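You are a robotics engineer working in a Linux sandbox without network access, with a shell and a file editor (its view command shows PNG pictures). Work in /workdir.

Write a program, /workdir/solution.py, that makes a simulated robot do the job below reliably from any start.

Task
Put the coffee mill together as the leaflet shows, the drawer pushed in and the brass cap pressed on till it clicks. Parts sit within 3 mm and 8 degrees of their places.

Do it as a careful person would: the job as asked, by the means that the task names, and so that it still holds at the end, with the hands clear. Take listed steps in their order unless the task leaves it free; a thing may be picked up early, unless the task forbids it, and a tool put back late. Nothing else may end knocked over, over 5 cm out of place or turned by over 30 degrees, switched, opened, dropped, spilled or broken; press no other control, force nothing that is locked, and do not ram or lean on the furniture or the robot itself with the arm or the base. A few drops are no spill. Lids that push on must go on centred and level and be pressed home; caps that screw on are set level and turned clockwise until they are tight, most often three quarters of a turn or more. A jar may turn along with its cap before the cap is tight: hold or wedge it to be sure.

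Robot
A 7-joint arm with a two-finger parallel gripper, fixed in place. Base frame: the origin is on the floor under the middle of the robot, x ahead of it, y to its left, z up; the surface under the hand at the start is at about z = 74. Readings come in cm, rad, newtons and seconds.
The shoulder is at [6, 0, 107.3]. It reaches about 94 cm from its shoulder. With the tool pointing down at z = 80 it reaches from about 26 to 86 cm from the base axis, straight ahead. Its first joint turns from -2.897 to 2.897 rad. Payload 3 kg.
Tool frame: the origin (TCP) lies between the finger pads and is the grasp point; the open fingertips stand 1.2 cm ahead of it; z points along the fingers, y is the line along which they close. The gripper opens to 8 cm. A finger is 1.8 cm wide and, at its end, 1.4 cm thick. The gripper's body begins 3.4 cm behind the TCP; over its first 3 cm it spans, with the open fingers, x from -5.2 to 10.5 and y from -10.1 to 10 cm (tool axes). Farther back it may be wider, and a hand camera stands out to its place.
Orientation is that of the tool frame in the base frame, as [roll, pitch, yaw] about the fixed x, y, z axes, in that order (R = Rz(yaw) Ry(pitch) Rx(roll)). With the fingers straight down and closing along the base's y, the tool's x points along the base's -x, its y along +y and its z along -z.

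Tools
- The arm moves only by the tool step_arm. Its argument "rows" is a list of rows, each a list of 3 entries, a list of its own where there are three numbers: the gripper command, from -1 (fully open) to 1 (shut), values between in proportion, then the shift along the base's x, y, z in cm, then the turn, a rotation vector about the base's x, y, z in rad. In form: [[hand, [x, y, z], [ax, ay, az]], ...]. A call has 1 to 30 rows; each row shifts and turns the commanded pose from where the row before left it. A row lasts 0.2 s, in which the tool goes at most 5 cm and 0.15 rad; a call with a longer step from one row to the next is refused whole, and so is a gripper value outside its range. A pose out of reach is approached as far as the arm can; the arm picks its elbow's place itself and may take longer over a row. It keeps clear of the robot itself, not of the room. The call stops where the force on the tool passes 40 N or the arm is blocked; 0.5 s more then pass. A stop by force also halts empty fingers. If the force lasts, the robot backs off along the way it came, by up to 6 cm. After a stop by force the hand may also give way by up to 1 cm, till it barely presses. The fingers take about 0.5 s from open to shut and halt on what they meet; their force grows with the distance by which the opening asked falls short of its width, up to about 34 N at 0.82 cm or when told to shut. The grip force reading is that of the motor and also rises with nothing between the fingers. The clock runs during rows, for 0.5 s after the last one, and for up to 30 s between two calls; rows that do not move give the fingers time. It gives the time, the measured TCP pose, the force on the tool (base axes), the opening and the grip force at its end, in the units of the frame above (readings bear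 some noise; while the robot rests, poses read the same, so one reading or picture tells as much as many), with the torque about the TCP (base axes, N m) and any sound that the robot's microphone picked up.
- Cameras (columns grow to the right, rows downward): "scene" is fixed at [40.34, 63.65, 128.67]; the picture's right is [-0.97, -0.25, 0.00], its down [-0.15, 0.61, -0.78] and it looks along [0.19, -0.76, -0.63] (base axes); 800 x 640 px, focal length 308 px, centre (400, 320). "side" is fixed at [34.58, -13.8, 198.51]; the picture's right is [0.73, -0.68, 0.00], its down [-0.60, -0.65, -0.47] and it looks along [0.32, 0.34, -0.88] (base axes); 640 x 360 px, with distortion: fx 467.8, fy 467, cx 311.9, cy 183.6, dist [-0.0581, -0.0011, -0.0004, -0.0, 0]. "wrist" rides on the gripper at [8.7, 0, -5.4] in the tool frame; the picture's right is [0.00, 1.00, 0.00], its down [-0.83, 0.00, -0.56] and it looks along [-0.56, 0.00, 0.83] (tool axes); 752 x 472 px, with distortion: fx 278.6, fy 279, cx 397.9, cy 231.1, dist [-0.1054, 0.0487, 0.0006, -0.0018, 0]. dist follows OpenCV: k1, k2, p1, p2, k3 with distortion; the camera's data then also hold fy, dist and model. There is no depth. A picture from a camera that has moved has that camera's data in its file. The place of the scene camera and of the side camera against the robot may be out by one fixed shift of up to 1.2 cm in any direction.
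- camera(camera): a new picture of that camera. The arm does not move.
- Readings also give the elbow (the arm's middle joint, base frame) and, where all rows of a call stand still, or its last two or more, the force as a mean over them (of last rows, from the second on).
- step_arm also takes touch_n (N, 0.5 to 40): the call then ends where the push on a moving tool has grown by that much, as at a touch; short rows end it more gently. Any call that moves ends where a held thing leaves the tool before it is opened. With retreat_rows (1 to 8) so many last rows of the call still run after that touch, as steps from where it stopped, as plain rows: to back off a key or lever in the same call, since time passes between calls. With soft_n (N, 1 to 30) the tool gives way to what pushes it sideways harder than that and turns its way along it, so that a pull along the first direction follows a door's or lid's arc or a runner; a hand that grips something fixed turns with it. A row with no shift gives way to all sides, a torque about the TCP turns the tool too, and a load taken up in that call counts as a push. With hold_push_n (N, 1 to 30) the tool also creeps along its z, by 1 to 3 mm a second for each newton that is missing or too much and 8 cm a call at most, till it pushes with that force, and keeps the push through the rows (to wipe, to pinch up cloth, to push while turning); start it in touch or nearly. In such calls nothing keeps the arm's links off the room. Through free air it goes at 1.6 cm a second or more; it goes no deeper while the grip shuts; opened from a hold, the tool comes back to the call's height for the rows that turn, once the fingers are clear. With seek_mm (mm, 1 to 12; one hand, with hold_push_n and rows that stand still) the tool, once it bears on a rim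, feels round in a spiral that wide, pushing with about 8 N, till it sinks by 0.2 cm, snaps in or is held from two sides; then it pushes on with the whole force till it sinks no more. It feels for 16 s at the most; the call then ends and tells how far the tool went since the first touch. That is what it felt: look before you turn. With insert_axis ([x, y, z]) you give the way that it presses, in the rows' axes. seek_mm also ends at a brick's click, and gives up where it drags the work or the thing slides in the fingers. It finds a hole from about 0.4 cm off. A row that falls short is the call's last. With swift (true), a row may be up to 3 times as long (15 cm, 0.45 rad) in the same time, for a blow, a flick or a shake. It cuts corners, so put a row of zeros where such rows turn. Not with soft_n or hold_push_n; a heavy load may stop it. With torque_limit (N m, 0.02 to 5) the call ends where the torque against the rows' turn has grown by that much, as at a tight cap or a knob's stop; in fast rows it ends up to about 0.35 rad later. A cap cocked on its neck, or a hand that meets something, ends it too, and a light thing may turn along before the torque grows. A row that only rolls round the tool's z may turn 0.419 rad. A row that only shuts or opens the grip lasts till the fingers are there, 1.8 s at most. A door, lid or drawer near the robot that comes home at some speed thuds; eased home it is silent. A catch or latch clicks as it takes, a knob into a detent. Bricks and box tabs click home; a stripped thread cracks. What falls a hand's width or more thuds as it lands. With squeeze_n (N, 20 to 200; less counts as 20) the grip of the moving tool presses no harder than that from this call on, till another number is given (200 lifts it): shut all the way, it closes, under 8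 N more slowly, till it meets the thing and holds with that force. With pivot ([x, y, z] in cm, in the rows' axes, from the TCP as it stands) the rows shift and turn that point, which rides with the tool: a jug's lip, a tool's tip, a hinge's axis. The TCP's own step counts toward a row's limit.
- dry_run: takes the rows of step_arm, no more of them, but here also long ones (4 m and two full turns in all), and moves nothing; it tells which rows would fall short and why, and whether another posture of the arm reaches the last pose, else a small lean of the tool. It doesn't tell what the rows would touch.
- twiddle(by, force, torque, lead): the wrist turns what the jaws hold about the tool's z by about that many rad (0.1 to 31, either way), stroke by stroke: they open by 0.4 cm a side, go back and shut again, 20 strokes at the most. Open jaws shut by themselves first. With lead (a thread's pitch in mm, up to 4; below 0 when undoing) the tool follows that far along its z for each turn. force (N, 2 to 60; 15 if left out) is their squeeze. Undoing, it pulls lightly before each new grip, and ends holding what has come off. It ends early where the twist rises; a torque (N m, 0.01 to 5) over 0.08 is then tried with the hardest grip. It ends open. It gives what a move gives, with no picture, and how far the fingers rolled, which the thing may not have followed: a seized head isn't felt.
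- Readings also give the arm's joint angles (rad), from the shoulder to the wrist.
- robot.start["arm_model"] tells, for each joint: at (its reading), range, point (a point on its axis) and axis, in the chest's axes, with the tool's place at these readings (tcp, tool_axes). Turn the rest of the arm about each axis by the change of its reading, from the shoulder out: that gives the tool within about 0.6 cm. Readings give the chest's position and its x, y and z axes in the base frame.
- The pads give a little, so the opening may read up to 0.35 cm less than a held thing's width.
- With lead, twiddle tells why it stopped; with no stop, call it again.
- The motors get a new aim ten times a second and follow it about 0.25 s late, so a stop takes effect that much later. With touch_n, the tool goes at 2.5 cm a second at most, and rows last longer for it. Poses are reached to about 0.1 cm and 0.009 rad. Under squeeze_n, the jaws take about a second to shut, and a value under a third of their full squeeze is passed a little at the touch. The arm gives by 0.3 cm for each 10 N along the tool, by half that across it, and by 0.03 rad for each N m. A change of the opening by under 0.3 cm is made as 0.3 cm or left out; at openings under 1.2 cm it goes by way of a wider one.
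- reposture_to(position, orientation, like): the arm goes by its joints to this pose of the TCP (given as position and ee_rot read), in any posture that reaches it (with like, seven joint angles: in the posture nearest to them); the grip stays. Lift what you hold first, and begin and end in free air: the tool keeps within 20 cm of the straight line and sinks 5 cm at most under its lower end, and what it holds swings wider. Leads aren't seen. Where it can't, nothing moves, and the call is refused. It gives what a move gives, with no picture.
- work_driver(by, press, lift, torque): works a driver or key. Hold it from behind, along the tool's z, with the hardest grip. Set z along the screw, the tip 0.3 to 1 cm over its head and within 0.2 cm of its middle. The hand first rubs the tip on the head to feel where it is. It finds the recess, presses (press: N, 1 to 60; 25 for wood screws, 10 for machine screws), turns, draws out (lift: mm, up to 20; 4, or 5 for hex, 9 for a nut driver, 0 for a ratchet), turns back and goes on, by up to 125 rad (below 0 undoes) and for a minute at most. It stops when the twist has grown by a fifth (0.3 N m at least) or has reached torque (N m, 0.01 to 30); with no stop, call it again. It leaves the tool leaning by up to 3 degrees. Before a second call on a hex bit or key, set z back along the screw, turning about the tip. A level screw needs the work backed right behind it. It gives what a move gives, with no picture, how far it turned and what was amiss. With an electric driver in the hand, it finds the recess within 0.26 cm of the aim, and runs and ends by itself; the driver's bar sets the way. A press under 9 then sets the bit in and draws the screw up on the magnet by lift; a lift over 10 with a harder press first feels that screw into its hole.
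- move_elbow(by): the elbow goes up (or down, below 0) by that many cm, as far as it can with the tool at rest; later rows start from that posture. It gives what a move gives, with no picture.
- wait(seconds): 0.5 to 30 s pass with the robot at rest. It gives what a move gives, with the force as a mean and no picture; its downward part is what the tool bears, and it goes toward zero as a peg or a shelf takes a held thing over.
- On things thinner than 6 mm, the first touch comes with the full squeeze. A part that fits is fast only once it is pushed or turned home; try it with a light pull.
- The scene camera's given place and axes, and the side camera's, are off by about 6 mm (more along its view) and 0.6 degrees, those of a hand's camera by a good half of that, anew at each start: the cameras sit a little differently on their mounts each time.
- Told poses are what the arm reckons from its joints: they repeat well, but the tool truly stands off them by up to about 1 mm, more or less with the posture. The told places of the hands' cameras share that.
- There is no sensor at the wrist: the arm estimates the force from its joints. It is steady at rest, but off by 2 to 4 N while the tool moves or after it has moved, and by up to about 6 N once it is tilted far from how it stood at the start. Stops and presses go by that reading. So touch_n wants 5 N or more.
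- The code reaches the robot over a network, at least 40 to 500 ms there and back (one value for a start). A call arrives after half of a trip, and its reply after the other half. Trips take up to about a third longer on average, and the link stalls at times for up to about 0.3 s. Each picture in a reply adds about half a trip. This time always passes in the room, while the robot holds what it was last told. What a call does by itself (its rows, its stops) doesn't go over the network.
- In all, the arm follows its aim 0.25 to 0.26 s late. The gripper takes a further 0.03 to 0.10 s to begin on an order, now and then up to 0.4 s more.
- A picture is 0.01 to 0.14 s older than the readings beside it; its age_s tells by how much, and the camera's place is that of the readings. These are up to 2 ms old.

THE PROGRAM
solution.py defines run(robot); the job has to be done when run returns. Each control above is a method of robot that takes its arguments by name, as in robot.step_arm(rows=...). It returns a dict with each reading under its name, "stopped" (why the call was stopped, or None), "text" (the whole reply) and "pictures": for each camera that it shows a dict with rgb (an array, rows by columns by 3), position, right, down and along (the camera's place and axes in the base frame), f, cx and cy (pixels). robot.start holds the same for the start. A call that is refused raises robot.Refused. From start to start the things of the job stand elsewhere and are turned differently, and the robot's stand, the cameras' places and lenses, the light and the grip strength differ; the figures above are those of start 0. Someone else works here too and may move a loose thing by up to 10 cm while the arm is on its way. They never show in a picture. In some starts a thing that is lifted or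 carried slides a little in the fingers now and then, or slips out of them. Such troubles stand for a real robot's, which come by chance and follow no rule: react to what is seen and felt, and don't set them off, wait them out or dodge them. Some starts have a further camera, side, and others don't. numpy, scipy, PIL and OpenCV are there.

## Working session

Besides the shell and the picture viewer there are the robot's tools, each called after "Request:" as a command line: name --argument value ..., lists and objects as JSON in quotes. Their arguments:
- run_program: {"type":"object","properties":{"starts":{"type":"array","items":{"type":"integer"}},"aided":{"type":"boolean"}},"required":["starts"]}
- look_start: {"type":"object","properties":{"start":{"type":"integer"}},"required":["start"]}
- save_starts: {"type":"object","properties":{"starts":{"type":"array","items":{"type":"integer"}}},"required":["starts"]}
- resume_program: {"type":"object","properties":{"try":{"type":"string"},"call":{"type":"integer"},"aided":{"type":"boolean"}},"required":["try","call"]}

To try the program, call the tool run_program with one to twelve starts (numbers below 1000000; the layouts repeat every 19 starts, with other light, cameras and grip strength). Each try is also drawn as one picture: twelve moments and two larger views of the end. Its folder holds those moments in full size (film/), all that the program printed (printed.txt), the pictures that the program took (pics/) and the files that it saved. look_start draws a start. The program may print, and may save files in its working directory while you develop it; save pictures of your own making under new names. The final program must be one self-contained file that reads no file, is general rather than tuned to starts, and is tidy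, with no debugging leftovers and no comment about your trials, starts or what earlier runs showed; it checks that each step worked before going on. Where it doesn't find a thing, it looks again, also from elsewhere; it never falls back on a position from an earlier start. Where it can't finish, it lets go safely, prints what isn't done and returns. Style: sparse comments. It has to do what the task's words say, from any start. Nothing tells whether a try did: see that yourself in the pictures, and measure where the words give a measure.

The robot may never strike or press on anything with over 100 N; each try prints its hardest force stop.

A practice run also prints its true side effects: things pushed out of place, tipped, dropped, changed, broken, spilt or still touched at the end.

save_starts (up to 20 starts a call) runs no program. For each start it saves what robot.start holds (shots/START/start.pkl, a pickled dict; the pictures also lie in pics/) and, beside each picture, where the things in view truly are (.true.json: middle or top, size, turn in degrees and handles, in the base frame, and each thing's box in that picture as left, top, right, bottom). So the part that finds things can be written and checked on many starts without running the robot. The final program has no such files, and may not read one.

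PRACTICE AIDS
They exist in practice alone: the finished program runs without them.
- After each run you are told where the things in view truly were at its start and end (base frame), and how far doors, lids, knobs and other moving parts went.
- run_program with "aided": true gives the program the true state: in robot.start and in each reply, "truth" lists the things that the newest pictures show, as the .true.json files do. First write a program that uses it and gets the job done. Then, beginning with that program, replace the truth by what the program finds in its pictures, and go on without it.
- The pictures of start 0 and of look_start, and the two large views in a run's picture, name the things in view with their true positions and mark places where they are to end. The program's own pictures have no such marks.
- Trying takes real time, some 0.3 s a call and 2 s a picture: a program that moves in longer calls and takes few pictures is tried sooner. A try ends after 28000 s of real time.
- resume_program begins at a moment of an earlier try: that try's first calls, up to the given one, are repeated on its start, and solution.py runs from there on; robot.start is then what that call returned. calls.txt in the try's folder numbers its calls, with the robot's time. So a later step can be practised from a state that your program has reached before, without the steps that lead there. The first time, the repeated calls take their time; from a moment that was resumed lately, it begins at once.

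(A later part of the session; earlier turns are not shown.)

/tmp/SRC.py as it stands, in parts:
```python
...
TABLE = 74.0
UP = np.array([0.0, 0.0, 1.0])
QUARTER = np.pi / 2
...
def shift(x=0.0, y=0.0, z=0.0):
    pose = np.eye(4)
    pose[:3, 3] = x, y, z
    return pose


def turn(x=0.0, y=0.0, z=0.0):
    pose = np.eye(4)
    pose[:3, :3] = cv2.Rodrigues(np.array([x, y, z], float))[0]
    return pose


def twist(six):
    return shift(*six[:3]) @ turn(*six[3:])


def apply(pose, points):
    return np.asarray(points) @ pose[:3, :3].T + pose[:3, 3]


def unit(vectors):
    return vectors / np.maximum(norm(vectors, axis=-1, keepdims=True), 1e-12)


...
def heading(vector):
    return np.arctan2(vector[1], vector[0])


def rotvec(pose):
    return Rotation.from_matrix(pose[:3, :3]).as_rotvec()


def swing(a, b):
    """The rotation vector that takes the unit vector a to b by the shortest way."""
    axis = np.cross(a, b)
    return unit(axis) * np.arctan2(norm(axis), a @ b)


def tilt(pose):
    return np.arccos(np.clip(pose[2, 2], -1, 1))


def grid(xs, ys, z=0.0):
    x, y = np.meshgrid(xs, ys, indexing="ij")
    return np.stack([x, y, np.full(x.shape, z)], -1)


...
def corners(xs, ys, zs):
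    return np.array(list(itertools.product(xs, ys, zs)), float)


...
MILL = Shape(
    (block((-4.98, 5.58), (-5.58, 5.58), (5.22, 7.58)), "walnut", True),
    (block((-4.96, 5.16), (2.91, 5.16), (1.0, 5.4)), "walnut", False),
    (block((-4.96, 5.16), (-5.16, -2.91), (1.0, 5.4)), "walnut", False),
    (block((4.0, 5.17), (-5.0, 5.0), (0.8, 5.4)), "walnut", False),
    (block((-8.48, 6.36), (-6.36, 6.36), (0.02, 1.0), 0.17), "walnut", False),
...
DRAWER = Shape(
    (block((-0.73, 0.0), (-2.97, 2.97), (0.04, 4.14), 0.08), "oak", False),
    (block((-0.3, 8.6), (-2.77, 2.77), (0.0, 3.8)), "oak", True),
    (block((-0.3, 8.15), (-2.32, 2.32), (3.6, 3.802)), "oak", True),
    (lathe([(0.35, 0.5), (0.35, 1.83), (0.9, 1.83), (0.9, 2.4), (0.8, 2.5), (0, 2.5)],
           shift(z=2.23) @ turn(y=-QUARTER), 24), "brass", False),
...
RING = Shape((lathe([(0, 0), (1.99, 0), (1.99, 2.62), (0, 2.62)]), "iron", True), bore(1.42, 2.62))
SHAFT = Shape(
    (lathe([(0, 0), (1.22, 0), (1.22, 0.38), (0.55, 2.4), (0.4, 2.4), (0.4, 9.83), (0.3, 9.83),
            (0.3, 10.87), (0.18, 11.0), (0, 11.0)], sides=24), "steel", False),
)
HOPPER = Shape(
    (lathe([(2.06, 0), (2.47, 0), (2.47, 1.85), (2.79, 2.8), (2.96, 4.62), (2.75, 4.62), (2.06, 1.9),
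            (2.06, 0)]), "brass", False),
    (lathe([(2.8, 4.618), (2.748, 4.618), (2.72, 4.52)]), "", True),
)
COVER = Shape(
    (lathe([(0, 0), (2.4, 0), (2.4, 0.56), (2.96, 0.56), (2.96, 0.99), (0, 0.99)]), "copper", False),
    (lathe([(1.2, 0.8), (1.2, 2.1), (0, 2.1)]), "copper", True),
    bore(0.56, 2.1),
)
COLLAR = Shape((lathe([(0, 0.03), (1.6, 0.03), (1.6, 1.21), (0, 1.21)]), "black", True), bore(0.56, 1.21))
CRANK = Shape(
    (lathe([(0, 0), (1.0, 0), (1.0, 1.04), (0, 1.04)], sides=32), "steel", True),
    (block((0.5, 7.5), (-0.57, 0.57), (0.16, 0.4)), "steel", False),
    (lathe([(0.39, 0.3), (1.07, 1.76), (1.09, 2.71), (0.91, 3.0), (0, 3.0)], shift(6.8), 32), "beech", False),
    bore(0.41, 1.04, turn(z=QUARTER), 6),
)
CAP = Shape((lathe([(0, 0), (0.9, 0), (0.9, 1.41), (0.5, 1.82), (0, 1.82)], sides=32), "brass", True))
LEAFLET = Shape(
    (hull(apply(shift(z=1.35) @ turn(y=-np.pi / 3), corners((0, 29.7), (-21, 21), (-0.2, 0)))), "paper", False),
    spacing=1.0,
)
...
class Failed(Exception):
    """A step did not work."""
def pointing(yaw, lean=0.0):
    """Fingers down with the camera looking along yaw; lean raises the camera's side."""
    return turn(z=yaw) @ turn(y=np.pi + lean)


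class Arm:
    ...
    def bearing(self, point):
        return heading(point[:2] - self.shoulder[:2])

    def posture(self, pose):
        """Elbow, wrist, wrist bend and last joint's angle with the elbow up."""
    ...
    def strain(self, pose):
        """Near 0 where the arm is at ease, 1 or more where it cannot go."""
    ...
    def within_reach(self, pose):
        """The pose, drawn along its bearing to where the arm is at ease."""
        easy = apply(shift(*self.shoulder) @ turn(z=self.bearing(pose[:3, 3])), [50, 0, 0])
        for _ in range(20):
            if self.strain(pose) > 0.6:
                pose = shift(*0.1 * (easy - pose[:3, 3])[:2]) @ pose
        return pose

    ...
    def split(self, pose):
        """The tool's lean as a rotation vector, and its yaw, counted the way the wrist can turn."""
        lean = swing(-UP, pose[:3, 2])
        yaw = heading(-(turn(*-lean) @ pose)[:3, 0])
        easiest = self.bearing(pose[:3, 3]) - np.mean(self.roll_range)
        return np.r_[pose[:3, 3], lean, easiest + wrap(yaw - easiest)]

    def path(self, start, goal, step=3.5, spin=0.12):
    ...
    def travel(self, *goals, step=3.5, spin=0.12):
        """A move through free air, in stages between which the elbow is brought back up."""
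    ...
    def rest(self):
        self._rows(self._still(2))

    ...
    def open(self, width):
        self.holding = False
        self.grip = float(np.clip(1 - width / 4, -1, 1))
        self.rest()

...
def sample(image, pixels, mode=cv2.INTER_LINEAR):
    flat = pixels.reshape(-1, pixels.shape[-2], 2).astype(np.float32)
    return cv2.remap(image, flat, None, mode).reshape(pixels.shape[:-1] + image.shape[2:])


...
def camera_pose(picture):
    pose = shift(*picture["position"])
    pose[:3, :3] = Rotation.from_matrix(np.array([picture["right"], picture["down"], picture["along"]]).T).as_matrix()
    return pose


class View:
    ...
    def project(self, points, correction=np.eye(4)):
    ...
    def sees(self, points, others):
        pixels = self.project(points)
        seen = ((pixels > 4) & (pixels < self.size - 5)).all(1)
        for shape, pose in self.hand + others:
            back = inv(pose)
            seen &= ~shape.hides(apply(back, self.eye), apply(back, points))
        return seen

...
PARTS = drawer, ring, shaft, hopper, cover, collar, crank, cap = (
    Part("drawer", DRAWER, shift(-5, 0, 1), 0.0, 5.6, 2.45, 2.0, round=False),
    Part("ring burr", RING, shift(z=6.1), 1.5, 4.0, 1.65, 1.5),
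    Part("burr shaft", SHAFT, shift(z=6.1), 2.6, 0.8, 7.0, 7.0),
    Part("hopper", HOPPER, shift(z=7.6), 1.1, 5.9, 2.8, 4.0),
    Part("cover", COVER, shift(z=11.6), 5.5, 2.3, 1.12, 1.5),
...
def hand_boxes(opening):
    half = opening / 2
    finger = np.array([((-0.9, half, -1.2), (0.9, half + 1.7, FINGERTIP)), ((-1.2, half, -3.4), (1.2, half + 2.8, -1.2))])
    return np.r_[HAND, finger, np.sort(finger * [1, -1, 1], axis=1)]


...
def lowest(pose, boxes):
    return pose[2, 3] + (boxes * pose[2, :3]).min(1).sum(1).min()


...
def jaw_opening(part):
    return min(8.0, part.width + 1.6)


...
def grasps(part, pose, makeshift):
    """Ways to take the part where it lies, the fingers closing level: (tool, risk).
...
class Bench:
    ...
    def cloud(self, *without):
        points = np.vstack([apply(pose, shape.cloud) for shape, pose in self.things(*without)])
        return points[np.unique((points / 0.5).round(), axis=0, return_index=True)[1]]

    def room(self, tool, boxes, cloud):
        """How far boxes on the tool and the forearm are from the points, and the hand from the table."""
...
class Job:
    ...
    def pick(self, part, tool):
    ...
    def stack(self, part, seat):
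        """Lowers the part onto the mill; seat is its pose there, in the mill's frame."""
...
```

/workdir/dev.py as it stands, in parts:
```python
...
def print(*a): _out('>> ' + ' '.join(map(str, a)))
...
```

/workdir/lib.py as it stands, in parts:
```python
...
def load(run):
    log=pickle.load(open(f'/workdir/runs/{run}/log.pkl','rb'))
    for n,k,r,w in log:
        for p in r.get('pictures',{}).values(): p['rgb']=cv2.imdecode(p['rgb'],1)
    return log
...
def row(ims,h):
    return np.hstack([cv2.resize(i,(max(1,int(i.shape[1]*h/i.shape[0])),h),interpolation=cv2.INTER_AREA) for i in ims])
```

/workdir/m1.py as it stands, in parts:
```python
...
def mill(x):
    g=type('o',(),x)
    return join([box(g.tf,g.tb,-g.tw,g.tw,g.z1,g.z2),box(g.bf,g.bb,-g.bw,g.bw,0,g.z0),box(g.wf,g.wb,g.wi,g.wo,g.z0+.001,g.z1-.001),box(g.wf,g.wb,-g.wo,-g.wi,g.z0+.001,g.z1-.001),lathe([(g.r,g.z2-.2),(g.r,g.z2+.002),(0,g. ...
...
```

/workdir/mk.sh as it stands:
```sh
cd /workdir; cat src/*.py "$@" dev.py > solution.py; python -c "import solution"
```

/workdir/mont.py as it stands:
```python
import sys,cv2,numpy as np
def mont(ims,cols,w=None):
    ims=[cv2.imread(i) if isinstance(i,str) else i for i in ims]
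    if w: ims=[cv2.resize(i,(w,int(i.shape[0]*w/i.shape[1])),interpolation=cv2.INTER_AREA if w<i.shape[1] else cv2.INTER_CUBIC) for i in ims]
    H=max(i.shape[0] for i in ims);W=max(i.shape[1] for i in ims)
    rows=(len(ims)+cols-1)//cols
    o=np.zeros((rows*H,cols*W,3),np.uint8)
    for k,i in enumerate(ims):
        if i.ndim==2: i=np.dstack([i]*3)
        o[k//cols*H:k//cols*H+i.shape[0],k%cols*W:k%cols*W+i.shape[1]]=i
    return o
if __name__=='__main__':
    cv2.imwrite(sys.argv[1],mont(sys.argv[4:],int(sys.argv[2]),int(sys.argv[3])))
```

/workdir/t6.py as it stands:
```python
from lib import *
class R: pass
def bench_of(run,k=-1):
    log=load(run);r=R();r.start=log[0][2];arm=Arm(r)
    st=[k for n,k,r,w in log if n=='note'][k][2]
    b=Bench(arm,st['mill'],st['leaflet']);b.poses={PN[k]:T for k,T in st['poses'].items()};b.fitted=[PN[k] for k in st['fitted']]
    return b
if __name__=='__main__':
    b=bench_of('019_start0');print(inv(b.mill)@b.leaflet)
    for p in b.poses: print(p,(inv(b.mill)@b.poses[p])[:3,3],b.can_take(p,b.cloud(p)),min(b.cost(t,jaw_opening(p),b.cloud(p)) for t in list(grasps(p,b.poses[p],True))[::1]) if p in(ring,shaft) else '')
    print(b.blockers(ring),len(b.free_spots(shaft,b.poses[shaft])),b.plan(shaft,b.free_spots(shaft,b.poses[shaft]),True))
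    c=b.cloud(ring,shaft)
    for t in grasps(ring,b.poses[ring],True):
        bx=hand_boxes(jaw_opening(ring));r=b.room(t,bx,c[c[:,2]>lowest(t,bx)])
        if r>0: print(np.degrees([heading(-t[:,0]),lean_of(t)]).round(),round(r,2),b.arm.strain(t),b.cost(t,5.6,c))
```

View /workdir/v/a.png

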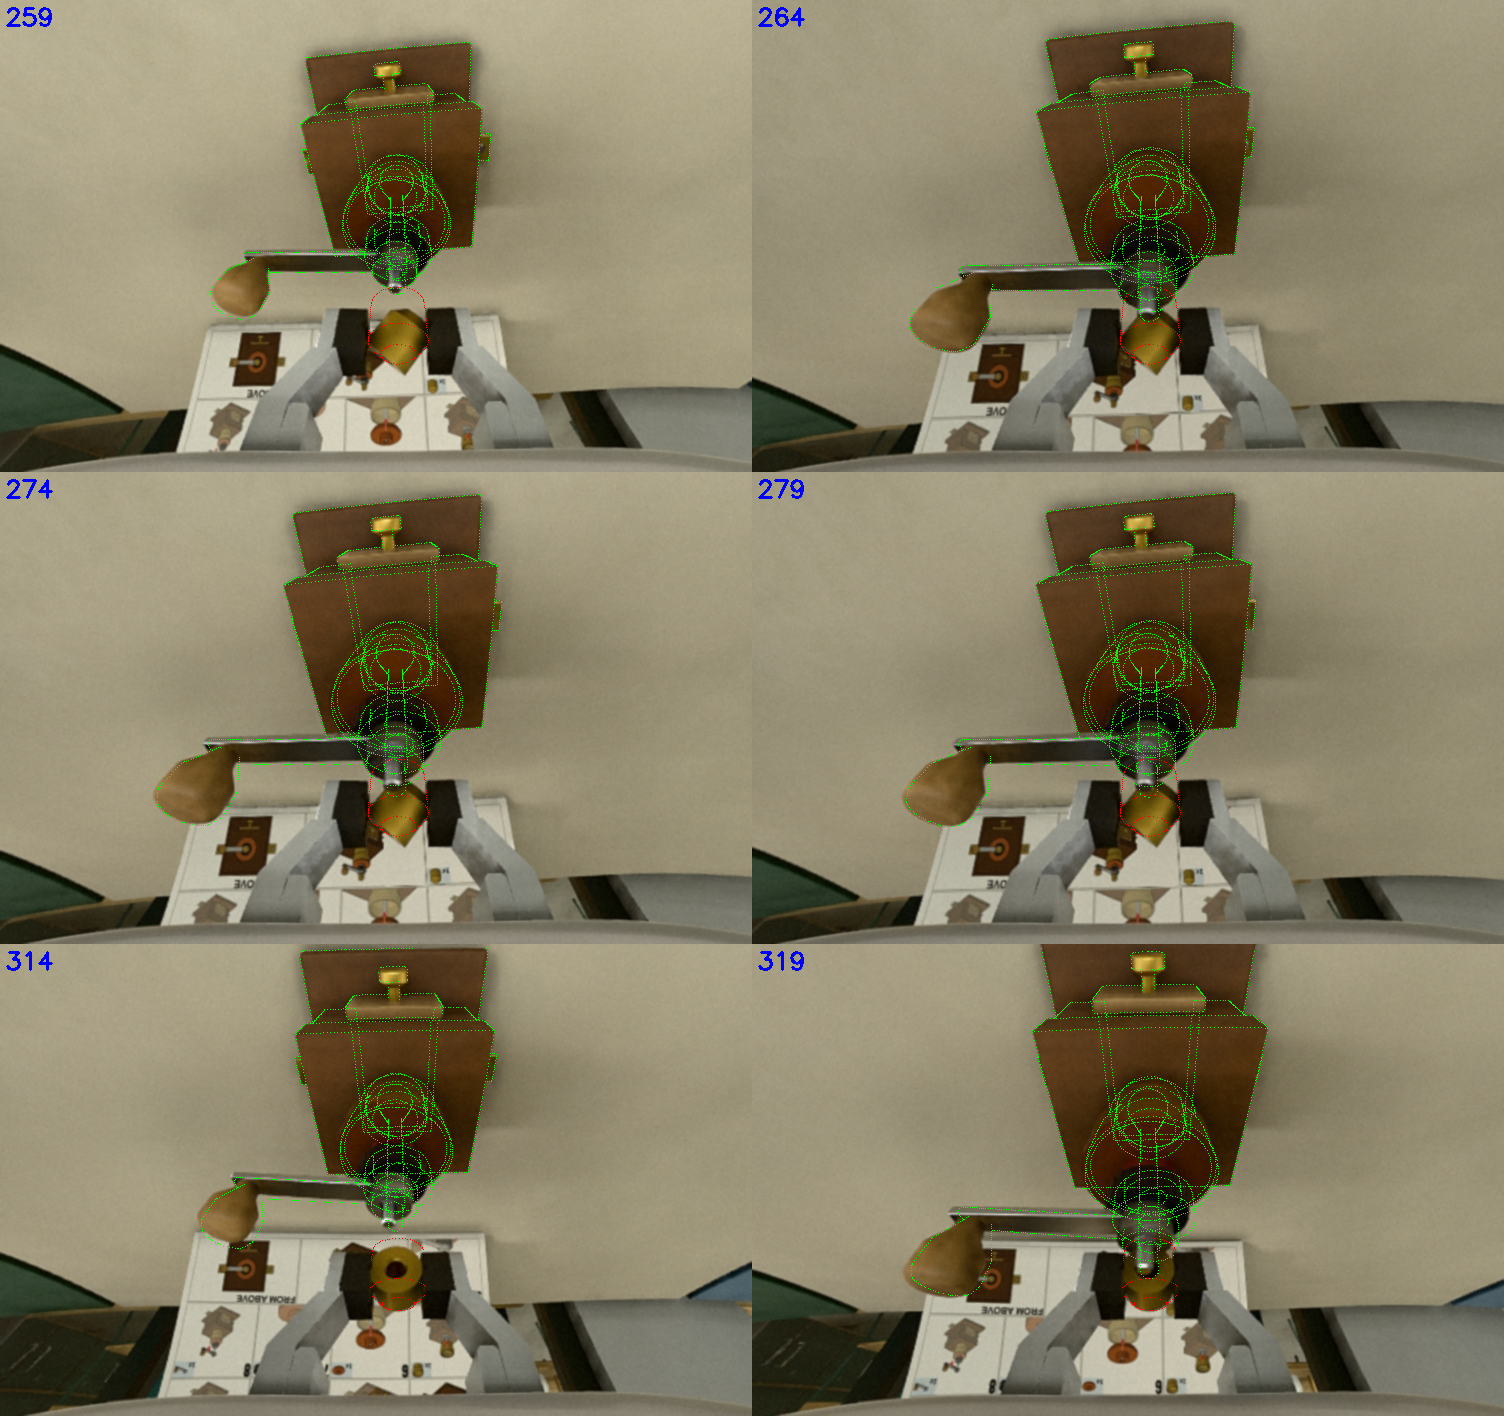

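```bash
cd /workdir && cat > t7.py <<'E'
from t6 import *
for run in ('020_start8','020_start17','020_start2'):
    b=bench_of(run);print(run,(inv(b.mill)@b.poses[cap])[:3,3],(inv(b.mill)@b.leaflet)[:2,3],np.degrees(heading((inv(b.mill)@b.leaflet)[:,0])),np.degrees(heading(b.mill[:,0])))
    for c in (b.cloud(cap),b.cloud(*PARTS)):
        out=[]
        for t,risk in grasps(cap,b.poses[cap],True):
            bx=hand_boxes(jaw_opening(cap));r=b.room(t,bx,c[c[:,2]>lowest(t,bx)])
            if r>0.05: out.append((round(max(b.arm.strain(t),b.arm.strain(shift(z=8)@t)),2),round(b.arm.strain(t),2),round(r,2),*np.degrees([heading(-t[:,0]),np.arcsin(t[2,0])]).round(),risk,round(b.arm.posture(t)[2],2)))
        print(len(out));print(np.array(sorted(out)[:8]))
print(load('020_start8')[0][2]['arm_model']['range'])
E
python t7.py
```

```text
020_start8 [12.853 -0.664  0.037] [16.416  1.877] 3.3931590453865432 45.035828799962225
0
[]
0
[]
020_start17 [15.614 -3.57  -0.007] [21.462  9.426] -8.262219967820142 -0.06582090374150894
0
[]
4
[[   0.      0.      0.07  135.     23.      0.9     0.51]
 [   0.      0.      0.18   30.    -16.      0.9     0.65]
 [   1.93    1.89    0.15 -165.     32.      0.9     0.27]
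 [   1.95    1.87    0.08 -165.     32.      0.      0.26]]
020_start2 [ 7.575 -2.112  0.025] [22.34  -9.431] -1.027260605955121 0.08024429450382428
0
[]
4
[[ 0.21  0.21  0.18 -0.   32.    0.    1.68]
 [ 0.3   0.3   0.47 -0.   32.    0.9   1.7 ]
 [ 0.98  0.98  0.29 -0.   42.    0.    2.11]
 [ 1.07  1.07  0.2  -0.   42.    0.9   2.15]]
[[-2.86234, 2.86234], [-1.72788, 1.72788], [-2.86234, 2.86234], [0.10472, 3.03687], [-2.86234, 2.86234], [-0.57596, 3.12414], [-3.64774, 2.07694]]
```

```bash
cd /workdir && ls runs | head -30 | tr '\n' ' '; cat > t9.py <<'E'
from lib import *
c=[]
for d in glob.glob('shots/*'):
    st=pickle.load(open(d+'/start.pkl','rb'));T=shift(*st['position']);T[:3,:3]=Rotation.from_euler('xyz',st['ee_rot']).as_matrix()
    for nm in ('scene','side'):
        if nm in st['pictures']:
            v=View(st['pictures'][nm]);e=apply(inv(T),v.eye)
            if v.sees(apply(T,[[0,0,0],[10,0,-5],[-8,0,-15]]),[]).all(): c.append((round(abs(unit(e-[0,0,-6])[1]),2),round(v.focal[0]/norm(e),1),d,nm,e.round()))
for x in sorted(c,key=lambda x:-x[0]*x[1]**.3)[:10]: print(x)
for f in sorted(glob.glob('runs/0[01]*/pics/*scene*.png'))[:400:12]: print(f,end=' ')
E
python t9.py
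```

```text
002_start1 003_start5 004_start5 005_start5 006_start5 007_start5 008_start0 008_start1 008_start2 008_start3 008_start4 008_start5 008_start6 008_start7 008_start8 008_start9 009_start10 009_start11 009_start12 009_start13 009_start14 009_start15 009_start16 009_start17 009_start18 012_start18 013_start18 014_start18 015_start18 016_start18 (np.float64(0.83), np.float64(10.0), 'shots/76', 'scene', array([ 12.,  29., -21.]))
(np.float64(0.75), np.float64(12.2), 'shots/30', 'scene', array([ -5.,  21., -24.]))
(np.float64(0.97), np.float64(4.9), 'shots/15', 'scene', array([ -0.,  55., -19.]))
(np.float64(0.78), np.float64(10.1), 'shots/0', 'scene', array([ -5.,  21., -22.]))
(np.float64(0.91), np.float64(5.5), 'shots/38', 'scene', array([ 16.,  50., -22.]))
(np.float64(0.86), np.float64(6.4), 'shots/14', 'scene', array([ -2.,  49., -35.]))
(np.float64(0.96), np.float64(4.4), 'shots/6', 'scene', array([-16.,  82., -26.]))
(np.float64(0.81), np.float64(7.0), 'shots/20', 'scene', array([ 22.,  38., -23.]))
(np.float64(0.92), np.float64(4.5), 'shots/13', 'scene', array([ -6., -65., -33.]))
(np.float64(0.93), np.float64(4.3), 'shots/2', 'side', array([  19., -100.,  -40.]))
runs/002_start1/pics/000_scene.png runs/008_start0/pics/000_scene.png runs/009_start12/pics/000_scene.png runs/017_start12/pics/000_scene.png 
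```

```bash
cd /workdir && cat > t9.py <<'E'
from lib import *
ims=[]
for s in (76,30,15,38):
    st=pickle.load(open(f'shots/{s}/start.pkl','rb'));T=shift(*st['position']);T[:3,:3]=Rotation.from_euler('xyz',st['ee_rot']).as_matrix()
    v=View(st['pictures']['scene']);S=4
    img=cv2.resize((255*(v.image.clip(0,255)/255)**.7).astype(np.uint8)[...,::-1],None,fx=S,fy=S,interpolation=cv2.INTER_CUBIC);allp=[]
    for lo,hi in hand_boxes(8):
        P=(v.project(apply(T,corners(*zip(lo,hi))))+.5)*S;allp.append(P)
        for i in range(8):
            for b in (1,2,4):
                if not i&b: cv2.line(img,tuple(P[i].astype(int)),tuple(P[i|b].astype(int)),(0,255,0),2 if s in(76,30) else 1)
    P=np.vstack(allp);a=np.maximum(P.min(0)-60,0).astype(int);b=(P.max(0)+60).astype(int);ims.append(img[a[1]:b[1],a[0]:b[0]])
a,b=row(ims[:2],620),row(ims[2:],620);w=max(a.shape[1],b.shape[1])
cv2.imwrite('v/a.png',np.vstack([np.pad(x,((0,0),(0,w-x.shape[1]),(0,0))) for x in (a,b)]))
E
python t9.py
```

```text
(no output)
```

View /workdir/v/a.png

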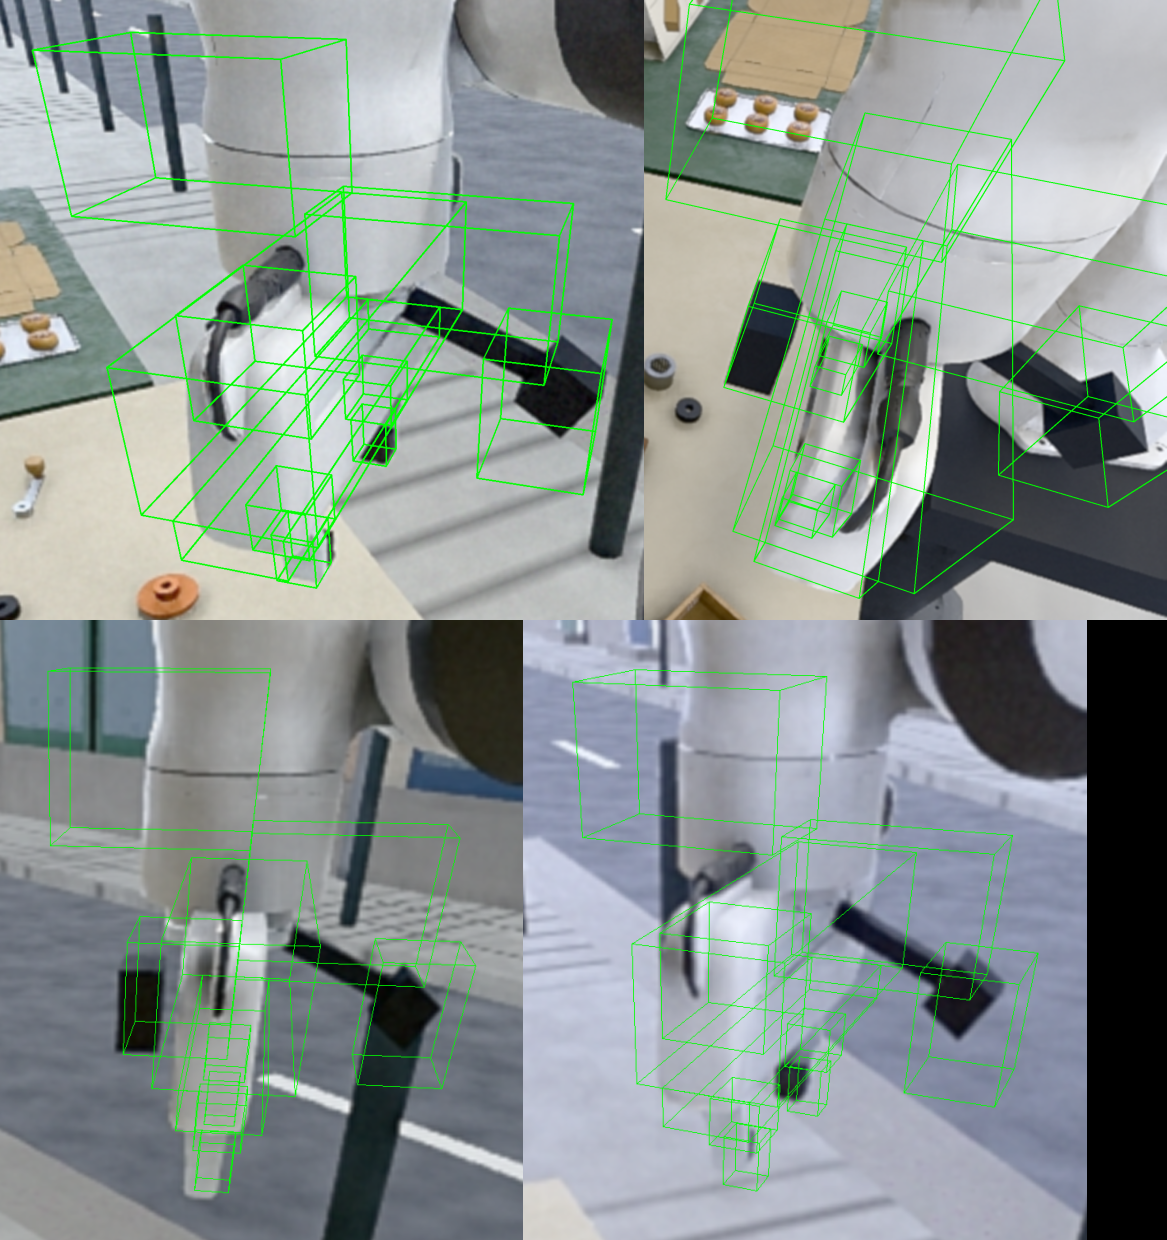

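```bash
cd /workdir && cat > exp4.py <<'E'
def run(robot):
    arm = Arm(robot)
    C = camera_pose(robot.start["pictures"]["scene"])
    base = C @ shift(0, 9, 38) @ turn(x=-QUARTER)
    arm.open(4)
    for a in (0, QUARTER, np.pi, -QUARTER):
        print(arm.travel(base @ turn(z=a)))
        arm.rest()
        robot.camera(camera="scene")
E
sh mk.sh exp4.py
```

```text
(no output)
```

Request:
run_program --starts '[0]' --aided true

```text
start 0: the program ran to its end; ended at 27 s after 17 calls; force stops 0; side effects: none; picture: runs/021_start0/film.png
truly, at the start (base frame, cm): mill drawer middle [40.7, 29.1, 76.0], turned 161.0 degrees; ring burr middle [66.8, 40.8, 75.3], turned 75.0 degrees; burr shaft middle [62.8, 45.7, 79.5], turned -38.0 degrees; brass hopper middle [85.6, 27.4, 76.3], turned -67.0 degrees; copper cover middle [61.4, 13.3, 75.0], turned 5.0 degrees; black collar middle [75.8, 19.5, 74.6], turned 61.0 degrees; crank middle [85.8, 1.8, 75.5], turned -67.0 degrees; brass cap middle [52.2, 19.8, 74.9], turned -28.0 degrees
truly, at the end (base frame, cm): mill drawer middle [40.7, 29.1, 76.0], turned 161.0 degrees; ring burr middle [66.8, 40.8, 75.3], turned 75.0 degrees; burr shaft middle [62.8, 45.7, 79.5], turned -38.0 degrees; brass hopper middle [85.6, 27.4, 76.3], turned -67.0 degrees; copper cover middle [61.4, 13.3, 75.0], turned 5.0 degrees; black collar middle [75.8, 19.5, 74.6], turned 61.0 degrees; crank middle [85.8, 1.8, 75.5], turned -67.0 degrees; brass cap middle [52.2, 19.8, 74.9], turned -28.0 degrees; leaflet middle [75.8, 57.5, 87.3], turned -34.0 degrees
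True | True | True | True | cpu 0
```

```bash
cd /workdir && cat > t9.py <<'E'
from lib import *
log=load('021_start0');ims=[]
for n,k,r,w in log[1:]:
    if 'position' in r: last=r
    if n=='camera':
        T=shift(*last['position']);T[:3,:3]=Rotation.from_euler('xyz',last['ee_rot']).as_matrix()
        v=View(r['pictures']['scene']);e=apply(inv(T),v.eye);print(e);ax=0 if abs(e[1])>abs(e[0]) else 1
        S=24;u,z=np.meshgrid(np.arange(-14,14,1/S),np.arange(-28,3,1/S));P=np.zeros(u.shape+(3,));P[...,ax]=u;P[...,2]=z
        im=np.ascontiguousarray((255*(sample(v.image,v.project(apply(T,P)),cv2.INTER_CUBIC).clip(0,255)/255)**.7).astype(np.uint8)[...,::-1])
        for a in range(-14,14):
            for b in range(-28,3): cv2.circle(im,((a+14)*S,(b+28)*S),2 if a%5==0 and b%5==0 else 1,(0,0,255) if a%5==0 or b%5==0 else (0,200,0),-1)
        ims.append(im)
cv2.imwrite('v/a.png',np.vstack([np.hstack(ims[:2]),np.hstack(ims[2:])]))
E
python t9.py
```

```text
[ 0.078 38.001 -8.988]
[38.003  0.031 -8.974]
[ -0.148 -37.956  -9.103]
[-37.962  -0.211  -9.047]
```

View /workdir/v/a.png

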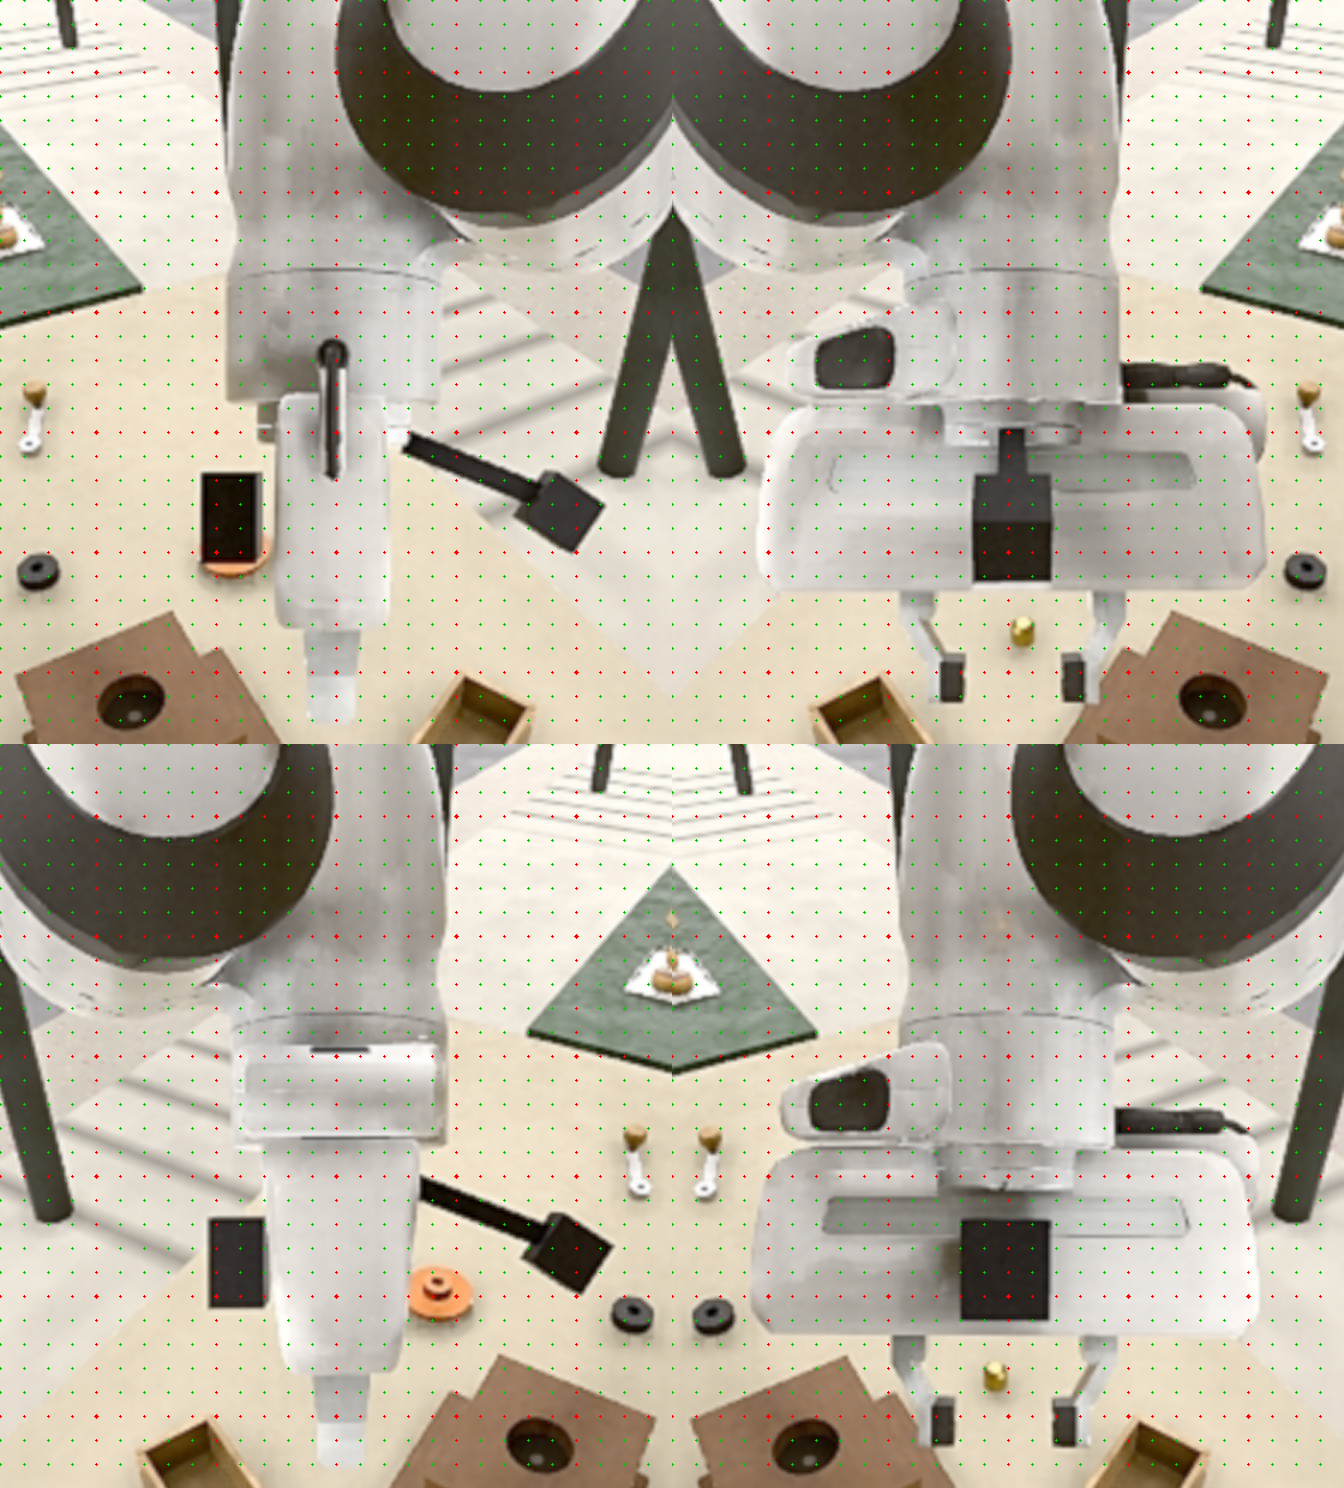

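```bash
cd /workdir && cat > src/4_plan.py <<'E'


# The parts, and ways to handle them

@dataclass(eq=False)
class Part:
    name: str
    shape: Shape
    seat: np.ndarray    # its place, in the mill's frame
    entry: float        # how far above its seat it first meets the mill
    floor: float        # the fingertips stay above this height on it
    waist: float        # the middle of the pads stays above this one
    falls: tuple        # the angles, in degrees, by which it can lie tipped over
    round: bool = True

    def __str__(self):
        return self.name


@dataclass
class Grasp:
    tool: np.ndarray    # in the part's frame
    width: float
    aside: float        # the jaws come down this far to one side and draw the part to their middle
    risk: float

    @property
    def opening(self):
        return min(8.0, self.width + 1.6 + 2 * abs(self.aside))

    def at(self, pose):
        return pose @ self.tool @ shift(y=self.aside)


PARTS = drawer, ring, shaft, hopper, cover, collar, crank, cap = (
    Part("drawer", DRAWER, shift(-5.1, 0, 1), 0.0, 2.45, 2.0, (90, -90), round=False),
    Part("ring burr", RING, shift(z=6.1), 1.5, 1.65, 1.3, (90,)),
    Part("burr shaft", SHAFT, shift(z=6.1), 2.6, 0.0, 7.87, (94.7,)),
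    Part("hopper", HOPPER, shift(z=7.6), 1.1, 2.8, 2.0, (83.9, 180)),
    Part("cover", COVER, shift(z=11.6), 5.5, 1.12, 0.5, (90, 180)),
    Part("collar", COLLAR, shift(z=13.7), 3.4, 0.17, 0.6, (90,)),
    Part("crank", CRANK, shift(z=14.9) @ turn(z=-QUARTER), 2.2, 0.13, 0.5, (90, -90), round=False),
    Part("cap", CAP, shift(z=16.15), 0.95, 0.2, 0.8, (90, 180)),
)
KNOB = 6.8
DRAWER_RUN = 5.1
DRAWER_LANE = np.array([((-27, -3, 3), (-5, 3, 30)), ((-17.5, -6, 0), (-5, 6, 30)), ((-19, -10.5, 6), (-3, 10.5, 30))])

FINGERTIP = 1.23
HAND = np.array([
    ((-2.0, -10.3, -5.5), (2.0, 10.3, -3.35)),
    ((-2.6, -10.3, -8.0), (2.6, 10.3, -5.5)),
    ((-3.2, -10.3, -13.0), (3.2, 10.3, -8.0)),
    ((-3.7, -9.0, -15.6), (3.7, 0.0, -11.0)),
    ((-5.25, -1.7, -8.4), (0.0, 1.7, -4.55)),
    ((0.0, -0.6, -10.2), (8.5, 0.6, -6.9)),
    ((7.3, -1.3, -8.4), (8.8, 1.3, -5.55)),
    ((8.8, -1.3, -8.4), (11.1, 1.3, -4.95)),
])
WRIST_RADIUS, FOREARM_RADIUS = 4.9, 6.5
CLEARANCE = 2.0
LEANS = np.radians([0, 8, -8, 16, -16, 23, -23, -30, 32, 42, 52])
YAWS = np.radians(np.arange(0, 360, 15))
EASY = 3.5


def hand_boxes(opening):
    half = opening / 2
    finger = np.array([((-0.9, half, -1.2), (0.9, half + 1.7, FINGERTIP)), ((-1.2, half, -3.4), (1.2, half + 2.8, -1.2))])
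    return np.r_[HAND, finger, np.sort(finger * [1, -1, 1], axis=1)]


def bounds(points):
    return np.array([[points.min(0), points.max(0)]])


def lowest(pose, boxes):
    return pose[2, 3] + (boxes * pose[2, :3]).min(1).sum(1).min()


def gap(boxes, points):
    if not len(points):
        return np.inf
    beyond = np.maximum(boxes[:, None, 0] - points, points - boxes[:, None, 1]).clip(0)
    return np.sqrt(np.square(beyond).sum(2).min())


def upright(pose):
    return tilt(pose) < 0.2


def lean_of(tool):
    return tilt(tool @ pointing(0))


def lying(part, angle=0.0):
    """The part tipped by that angle, resting on the plane z = 0 with its middle over the origin."""
    tipped = turn(y=angle) if part.round else turn(x=angle)
    x, y, _ = apply(tipped, part.shape.middle)
    return shift(-x, -y, -apply(tipped, part.shape.points)[:, 2].min()) @ tipped


def holds(part, pose, makeshift):
    """Where the fingers can close level on the part: (how far along it, floor, the hand's yaws)."""
    round_axis = YAWS if abs(pose[2, 2]) > 0.98 else heading(pose[:3, 2]) + np.array([0, np.pi])
    lengthwise = heading(pose[:3, 0]) + np.array([0, np.pi])
    if part is drawer:
        return [(along, part.floor, lengthwise) for along in (2.8, 6.5)[:1 + makeshift]]
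    if part is crank:
        return [(0.0, part.floor, lengthwise)] * bool(upright(pose)) + [(KNOB, 1.4, round_axis)] * makeshift
    return [(0.0, part.floor, round_axis)]


def grasps(part, pose, makeshift):
    """Ways to take the part where it lies. The makeshift ones do for moving it about, not for fitting it."""
    bottom = apply(pose, part.shape.points)[:, 2].min()
    for along, floor, yaws in holds(part, pose, makeshift):
        for ahead, lean, yaw in itertools.product((0, 0.45, -0.45) if makeshift else [0], LEANS, yaws):
            hand = pointing(yaw, lean)
            tips = apply(hand, [(-0.9, 0, FINGERTIP), (0.9, 0, FINGERTIP)])
            shallow = max(0, abs(ahead) - 1.2 * abs(lean))
            point = apply(pose, [along, 0, max(part.waist, floor + shallow - (tips @ pose[:3, 2]).min())])
            point[2] = max(point[2], bottom + 0.12 - tips[:, 2].min())
            tool = inv(pose) @ shift(*point + apply(turn(z=yaw), [ahead, 0, 0])) @ hand
            x, y, z = (local := apply(inv(tool), part.shape.cloud)).T
            between = y[(abs(x) < 0.9) & (z < FINGERTIP)]
            if len(between) and gap(HAND[:1], local[z < -2]) > 0.1 and gap(HAND[1:], local[z < -4]) > 0.5:
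                width = 2 * abs(between).max()
                yield Grasp(tool, width, 0.0, 2 * abs(ahead))
                if makeshift and part in (ring, cover, collar, cap) and not ahead:
                    yield from (Grasp(tool, width, side * (3.4 - width / 2), 2.0) for side in (1, -1))


class Bench:
    """What stands where, as far as the pictures have shown, and how the hand gets at it."""

    def __init__(self, arm, mill, leaflet):
        self.arm, self.mill, self.leaflet = arm, mill, leaflet
        self.poses = {}
        self.fitted = []

    def things(self, *without):
        return [(MILL, self.mill), (LEAFLET, self.leaflet)] + [
            (part.shape, pose) for part, pose in self.poses.items() if part not in without]

    def loose(self):
        return [part for part in self.poses if part not in self.fitted]

    def points(self, part):
        return apply(self.poses[part], part.shape.cloud)

    def cloud(self, *without):
        points = np.vstack([apply(pose, shape.cloud) for shape, pose in self.things(*without)])
        return points[np.unique((points / 0.5).round(), axis=0, return_index=True)[1]]

    def room(self, tool, boxes, cloud):
        """How far boxes on the tool and the forearm are from the points, and the hand from the table."""
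        local = apply(inv(tool), cloud)
        nearby = ((local > boxes.min((0, 1)) - 3) & (local < boxes.max((0, 1)) + 3)).all(1)
        gaps = [gap(boxes, local[nearby]), lowest(tool, HAND) - TABLE]
        elbow, wrist, _, _ = self.arm.posture(tool)
        for ends, radius in ((apply(tool, [(0, 0, -13), (0, 0, -27)]), WRIST_RADIUS), ((wrist, elbow), FOREARM_RADIUS)):
            axis = np.linspace(*ends, 8)
            high = cloud[cloud[:, 2] > axis[:, 2].min() - radius - 3]
            gaps += [gap(np.stack([axis, axis], 1), high) - radius, axis[:, 2].min() - radius - TABLE]
        return min(gaps)

    def cost(self, tool, opening, cloud):
        boxes = hand_boxes(opening)
        strain = max(self.arm.strain(tool), self.arm.strain(shift(z=8) @ tool))
        room = self.room(tool, boxes, cloud[cloud[:, 2] > lowest(tool, boxes)]) if strain < 1 else 0
        return 3 * strain**2 + 1.5 / min(room, 3) + lean_of(tool) if room > 0.45 else np.inf

    def picks(self, part, cloud, makeshift):
        pose = self.poses[part]
        for grasp in grasps(part, pose, makeshift):
            cost = grasp.risk + self.cost(grasp.at(pose), grasp.opening, cloud)
            if cost < np.inf:
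                yield cost, grasp

    def plan(self, part, picks, targets):
        """The easiest way to take the part to one of the targets: (grasp, target), or None."""
        cloud = self.cloud(part)
        least, best, known = np.inf, None, {}
        for first, grasp in sorted(picks, key=lambda pick: pick[0]):
            here = grasp.at(self.poses[part])
            yaw = self.arm.split(here)[-1]
            for target in targets if first + 0.5 < least else []:
                there = target @ grasp.tool
                total = first + 0.1 * abs(yaw - self.arm.bearing(here[:3, 3])) + 0.25 * abs(self.arm.split(there)[-1] - yaw)
                if total + 0.5 + lean_of(there) < least:
                    key = tuple(there.round(2).flat)
                    if key not in known:
                        known[key] = self.cost(there, grasp.width + 1.2, cloud)
                    if total + known[key] < least:
                        least, best = total + known[key], (grasp, target)
        return best

    def seats(self, part):
        """The poses in which the part is let go at the mill."""
        if part is drawer:
            return [self.mill @ shift(-DRAWER_RUN) @ part.seat]
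        return [self.mill @ part.seat @ turn(z=yaw) for yaw in (YAWS if part.round else [0])]

    def in_lane(self, points):
        return drawer not in self.fitted and gap(DRAWER_LANE, apply(inv(self.mill), points)) < 1.0

    def free_spots(self, part, near, angle=0.0):
        """Poses on the table near that pose, tipped by angle, with room around them."""
        cloud = self.cloud(part)
        footprint = bounds(apply(lying(part), np.r_[part.shape.points, part.shape.points + 20 * UP]))
        spots = []
        for place in grid(np.arange(-24, 1, 3.0), np.arange(-33, 34, 3.0)).reshape(-1, 3):
            pose = self.mill @ shift(*place) @ turn(*rotvec(part.seat))
            if norm(place) > 17 and not self.in_lane(apply(pose @ lying(part), part.shape.cloud)):
                room = gap(footprint, apply(inv(pose), cloud))
                way = norm((pose - near)[:2, 3]) + norm(place)
                spots += [(way - 6 * min(room, 7), pose)] * int(room > 2.5)
        spots.sort(key=lambda spot: spot[0])
        yaws = YAWS[::2] if part.round or angle else [0]
        return [pose @ turn(z=yaw) @ lying(part, angle) for _, pose in spots[:5] for yaw in yaws]

    def set_aside(self, part):
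        """A plan that takes the part into the open and stands it as nearly upright as one grasp can."""
        pose = self.poses[part]
        picks = list(self.picks(part, self.cloud(part), True))
        for angle in np.arange(0, tilt(pose) + 0.01, 0.2) if picks else []:
            plan = self.plan(part, picks, self.free_spots(part, pose, angle if part.round or pose[2, 1] > 0 else -angle))
            if plan:
                return plan

    def resting_place(self, part, held):
        """Where to set down the part that the hand holds in that way."""
        cloud, now = self.cloud(), self.arm.pose
        tools = [shift(*spot[:2, 3]) @ level for spot in self.free_spots(part, now)
                 for level in [twist([0, 0, 0, *share * swing((now @ held)[:3, 2], UP)]) @ turn(*rotvec(now))
                               for share in (1, 0.5, 0)]]
        tools = [shift(z=self.mill[2, 3] - apply(tool @ held, part.shape.points)[:, 2].min()) @ tool for tool in tools]
        return min(tools, key=lambda tool: self.cost(tool, self.arm.opening + 1.2, cloud) + 5 * tilt(tool @ held)) @ held

    def blockers(self, part):
        """Loose parts that keep the hand from this one."""
        def away(other):
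            return gap(bounds(self.points(part)), self.points(other))

        near = sorted((other for other in self.loose() if other is not part and away(other) < 13), key=away)
        for count in range(1, len(near) + 1):
            if any(self.picks(part, self.cloud(part, *near[:count]), True)):
                return near[:count][::-1]
        return []

    def next_move(self, part):
        """What to take next so as to get the part fitted: (part, grasp, target, whether that fits it)."""
        built = np.vstack([self.cloud(*PARTS)] + [apply(self.mill @ each.seat, each.shape.cloud) for each in PARTS])
        hindering = [other for other in self.loose() if other is not part and (
            self.in_lane(self.points(other)) or all(cost > EASY for cost, _ in self.picks(other, built, False)))]
        for wanted in hindering + [part]:
            plan = wanted is part and self.plan(part, self.picks(part, self.cloud(part), False), self.seats(part))
            if plan:
                return part, *plan, True
            plan = self.set_aside(wanted)
            if plan:
                return wanted, *plan, False
            for blocker in self.blockers(wanted):
                plan = self.set_aside(blocker)
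                if plan:
                    return blocker, *plan, False
        raise Failed(f"the hand cannot get at the {part}")

    def lifted(self, tool, boxes, cloud):
        while self.room(tool, boxes, cloud) < CLEARANCE or lowest(tool, boxes) < TABLE + CLEARANCE:
            tool = shift(z=1.0) @ tool
        return tool

    def route(self, goal, boxes, level=TABLE):
        """Tool poses that lead up, across at level or as much higher as is needed, and down to the goal."""
        start, cloud = self.arm.pose, self.cloud()
        level = max(level, min(start[2, 3], goal[2, 3]))
        way = [shift(z=level - tool[2, 3]) @ tool for tool in [start] + self.arm.path(start, goal, step=2.5)]
        lifts = maximum_filter1d([self.lifted(tool, boxes, cloud)[2, 3] - level for tool in way], 3)
        lifts = np.minimum(np.maximum.accumulate(lifts), np.maximum.accumulate(lifts[::-1])[::-1])
        return [shift(z=lift) @ tool for lift, tool in zip(lifts, way)] + [goal]

    def go(self, goal, load=None):
        """Takes the tool to the goal; load is the points of what it holds, in its frame."""
        boxes = hand_boxes(self.arm.opening)
        route = self.route(goal, boxes, TABLE + 15) if load is None else self.route(goal, np.r_[boxes, bounds(load)])
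        if not self.arm.travel(*route):
            raise Failed("the arm was stopped on its way")

    def viewpoint(self, point, height, yaw):
        """A free pose within reach from which the hand's camera sees the point."""
        tool = shift(*point[:2], TABLE + height) @ pointing(self.arm.bearing(point) + yaw)
        return self.lifted(self.arm.within_reach(tool), hand_boxes(8), self.cloud())
E
cat > t7.py <<'E'
from t6 import *
import time
for run,part in (('020_start8',cap),('020_start17',cap),('020_start2',cap),('019_start0',ring)):
    b=bench_of(run);t=time.time();c=b.cloud(part)
    P=sorted(b.picks(part,c,True),key=lambda p:p[0]);print(run,len(P),time.time()-t)
    for co,g in P[:3]:
        T=g.at(b.poses[part]);bx=hand_boxes(g.opening);print('  ',round(co,2),np.degrees([heading(-T[:,0]),np.arcsin(T[2,0])]).round(),g.aside,g.risk,round(g.width,2),round(b.room(T,bx,c[c[:,2]>lowest(T,bx)]),2))
b=bench_of('020_start8');c=b.cloud(*PARTS);del b.poses[collar]
for part in (collar,):
  for x in np.arange(15,-13,-1.5):
    l=''
    for y in np.arange(0,14,1.5):
        b.poses[part]=b.mill@shift(x,y)
        if gap(bounds(part.shape.points),apply(inv(b.poses[part]),c))<.1: l+='#';continue
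        l+='.' if any(b.picks(part,c,False)) else 'm' if any(b.picks(part,c,True)) else 'X'
    print('%5.1f'%x,l,flush=True)
E
python t7.py
```

```text
020_start8 0 4.62431001663208
020_start17 4 4.469583988189697
   3.44 [-15.   8.] 0.0 0.9 1.8 0.62
   3.51 [15.  8.] 0.0 0.9 1.79 0.61
   3.58 [0. 8.] 0.0 0.9 1.8 0.59
020_start2 0 5.864310026168823
019_start0 0 3.796584129333496
 15.0 ##########
 13.5 XXXX......
 12.0 XXXm......
 10.5 ..........
  9.0 ..........
  7.5 ######....
  6.0 ######....
  4.5 ######....
  3.0 ######....
  1.5 #######...
  0.0 #######...
 -1.5 #######...
 -3.0 ######....
 -4.5 ######....
 -6.0 ######....
 -7.5 ######....
 -9.0 ######....
-10.5 ..........
-12.0 ..........
```

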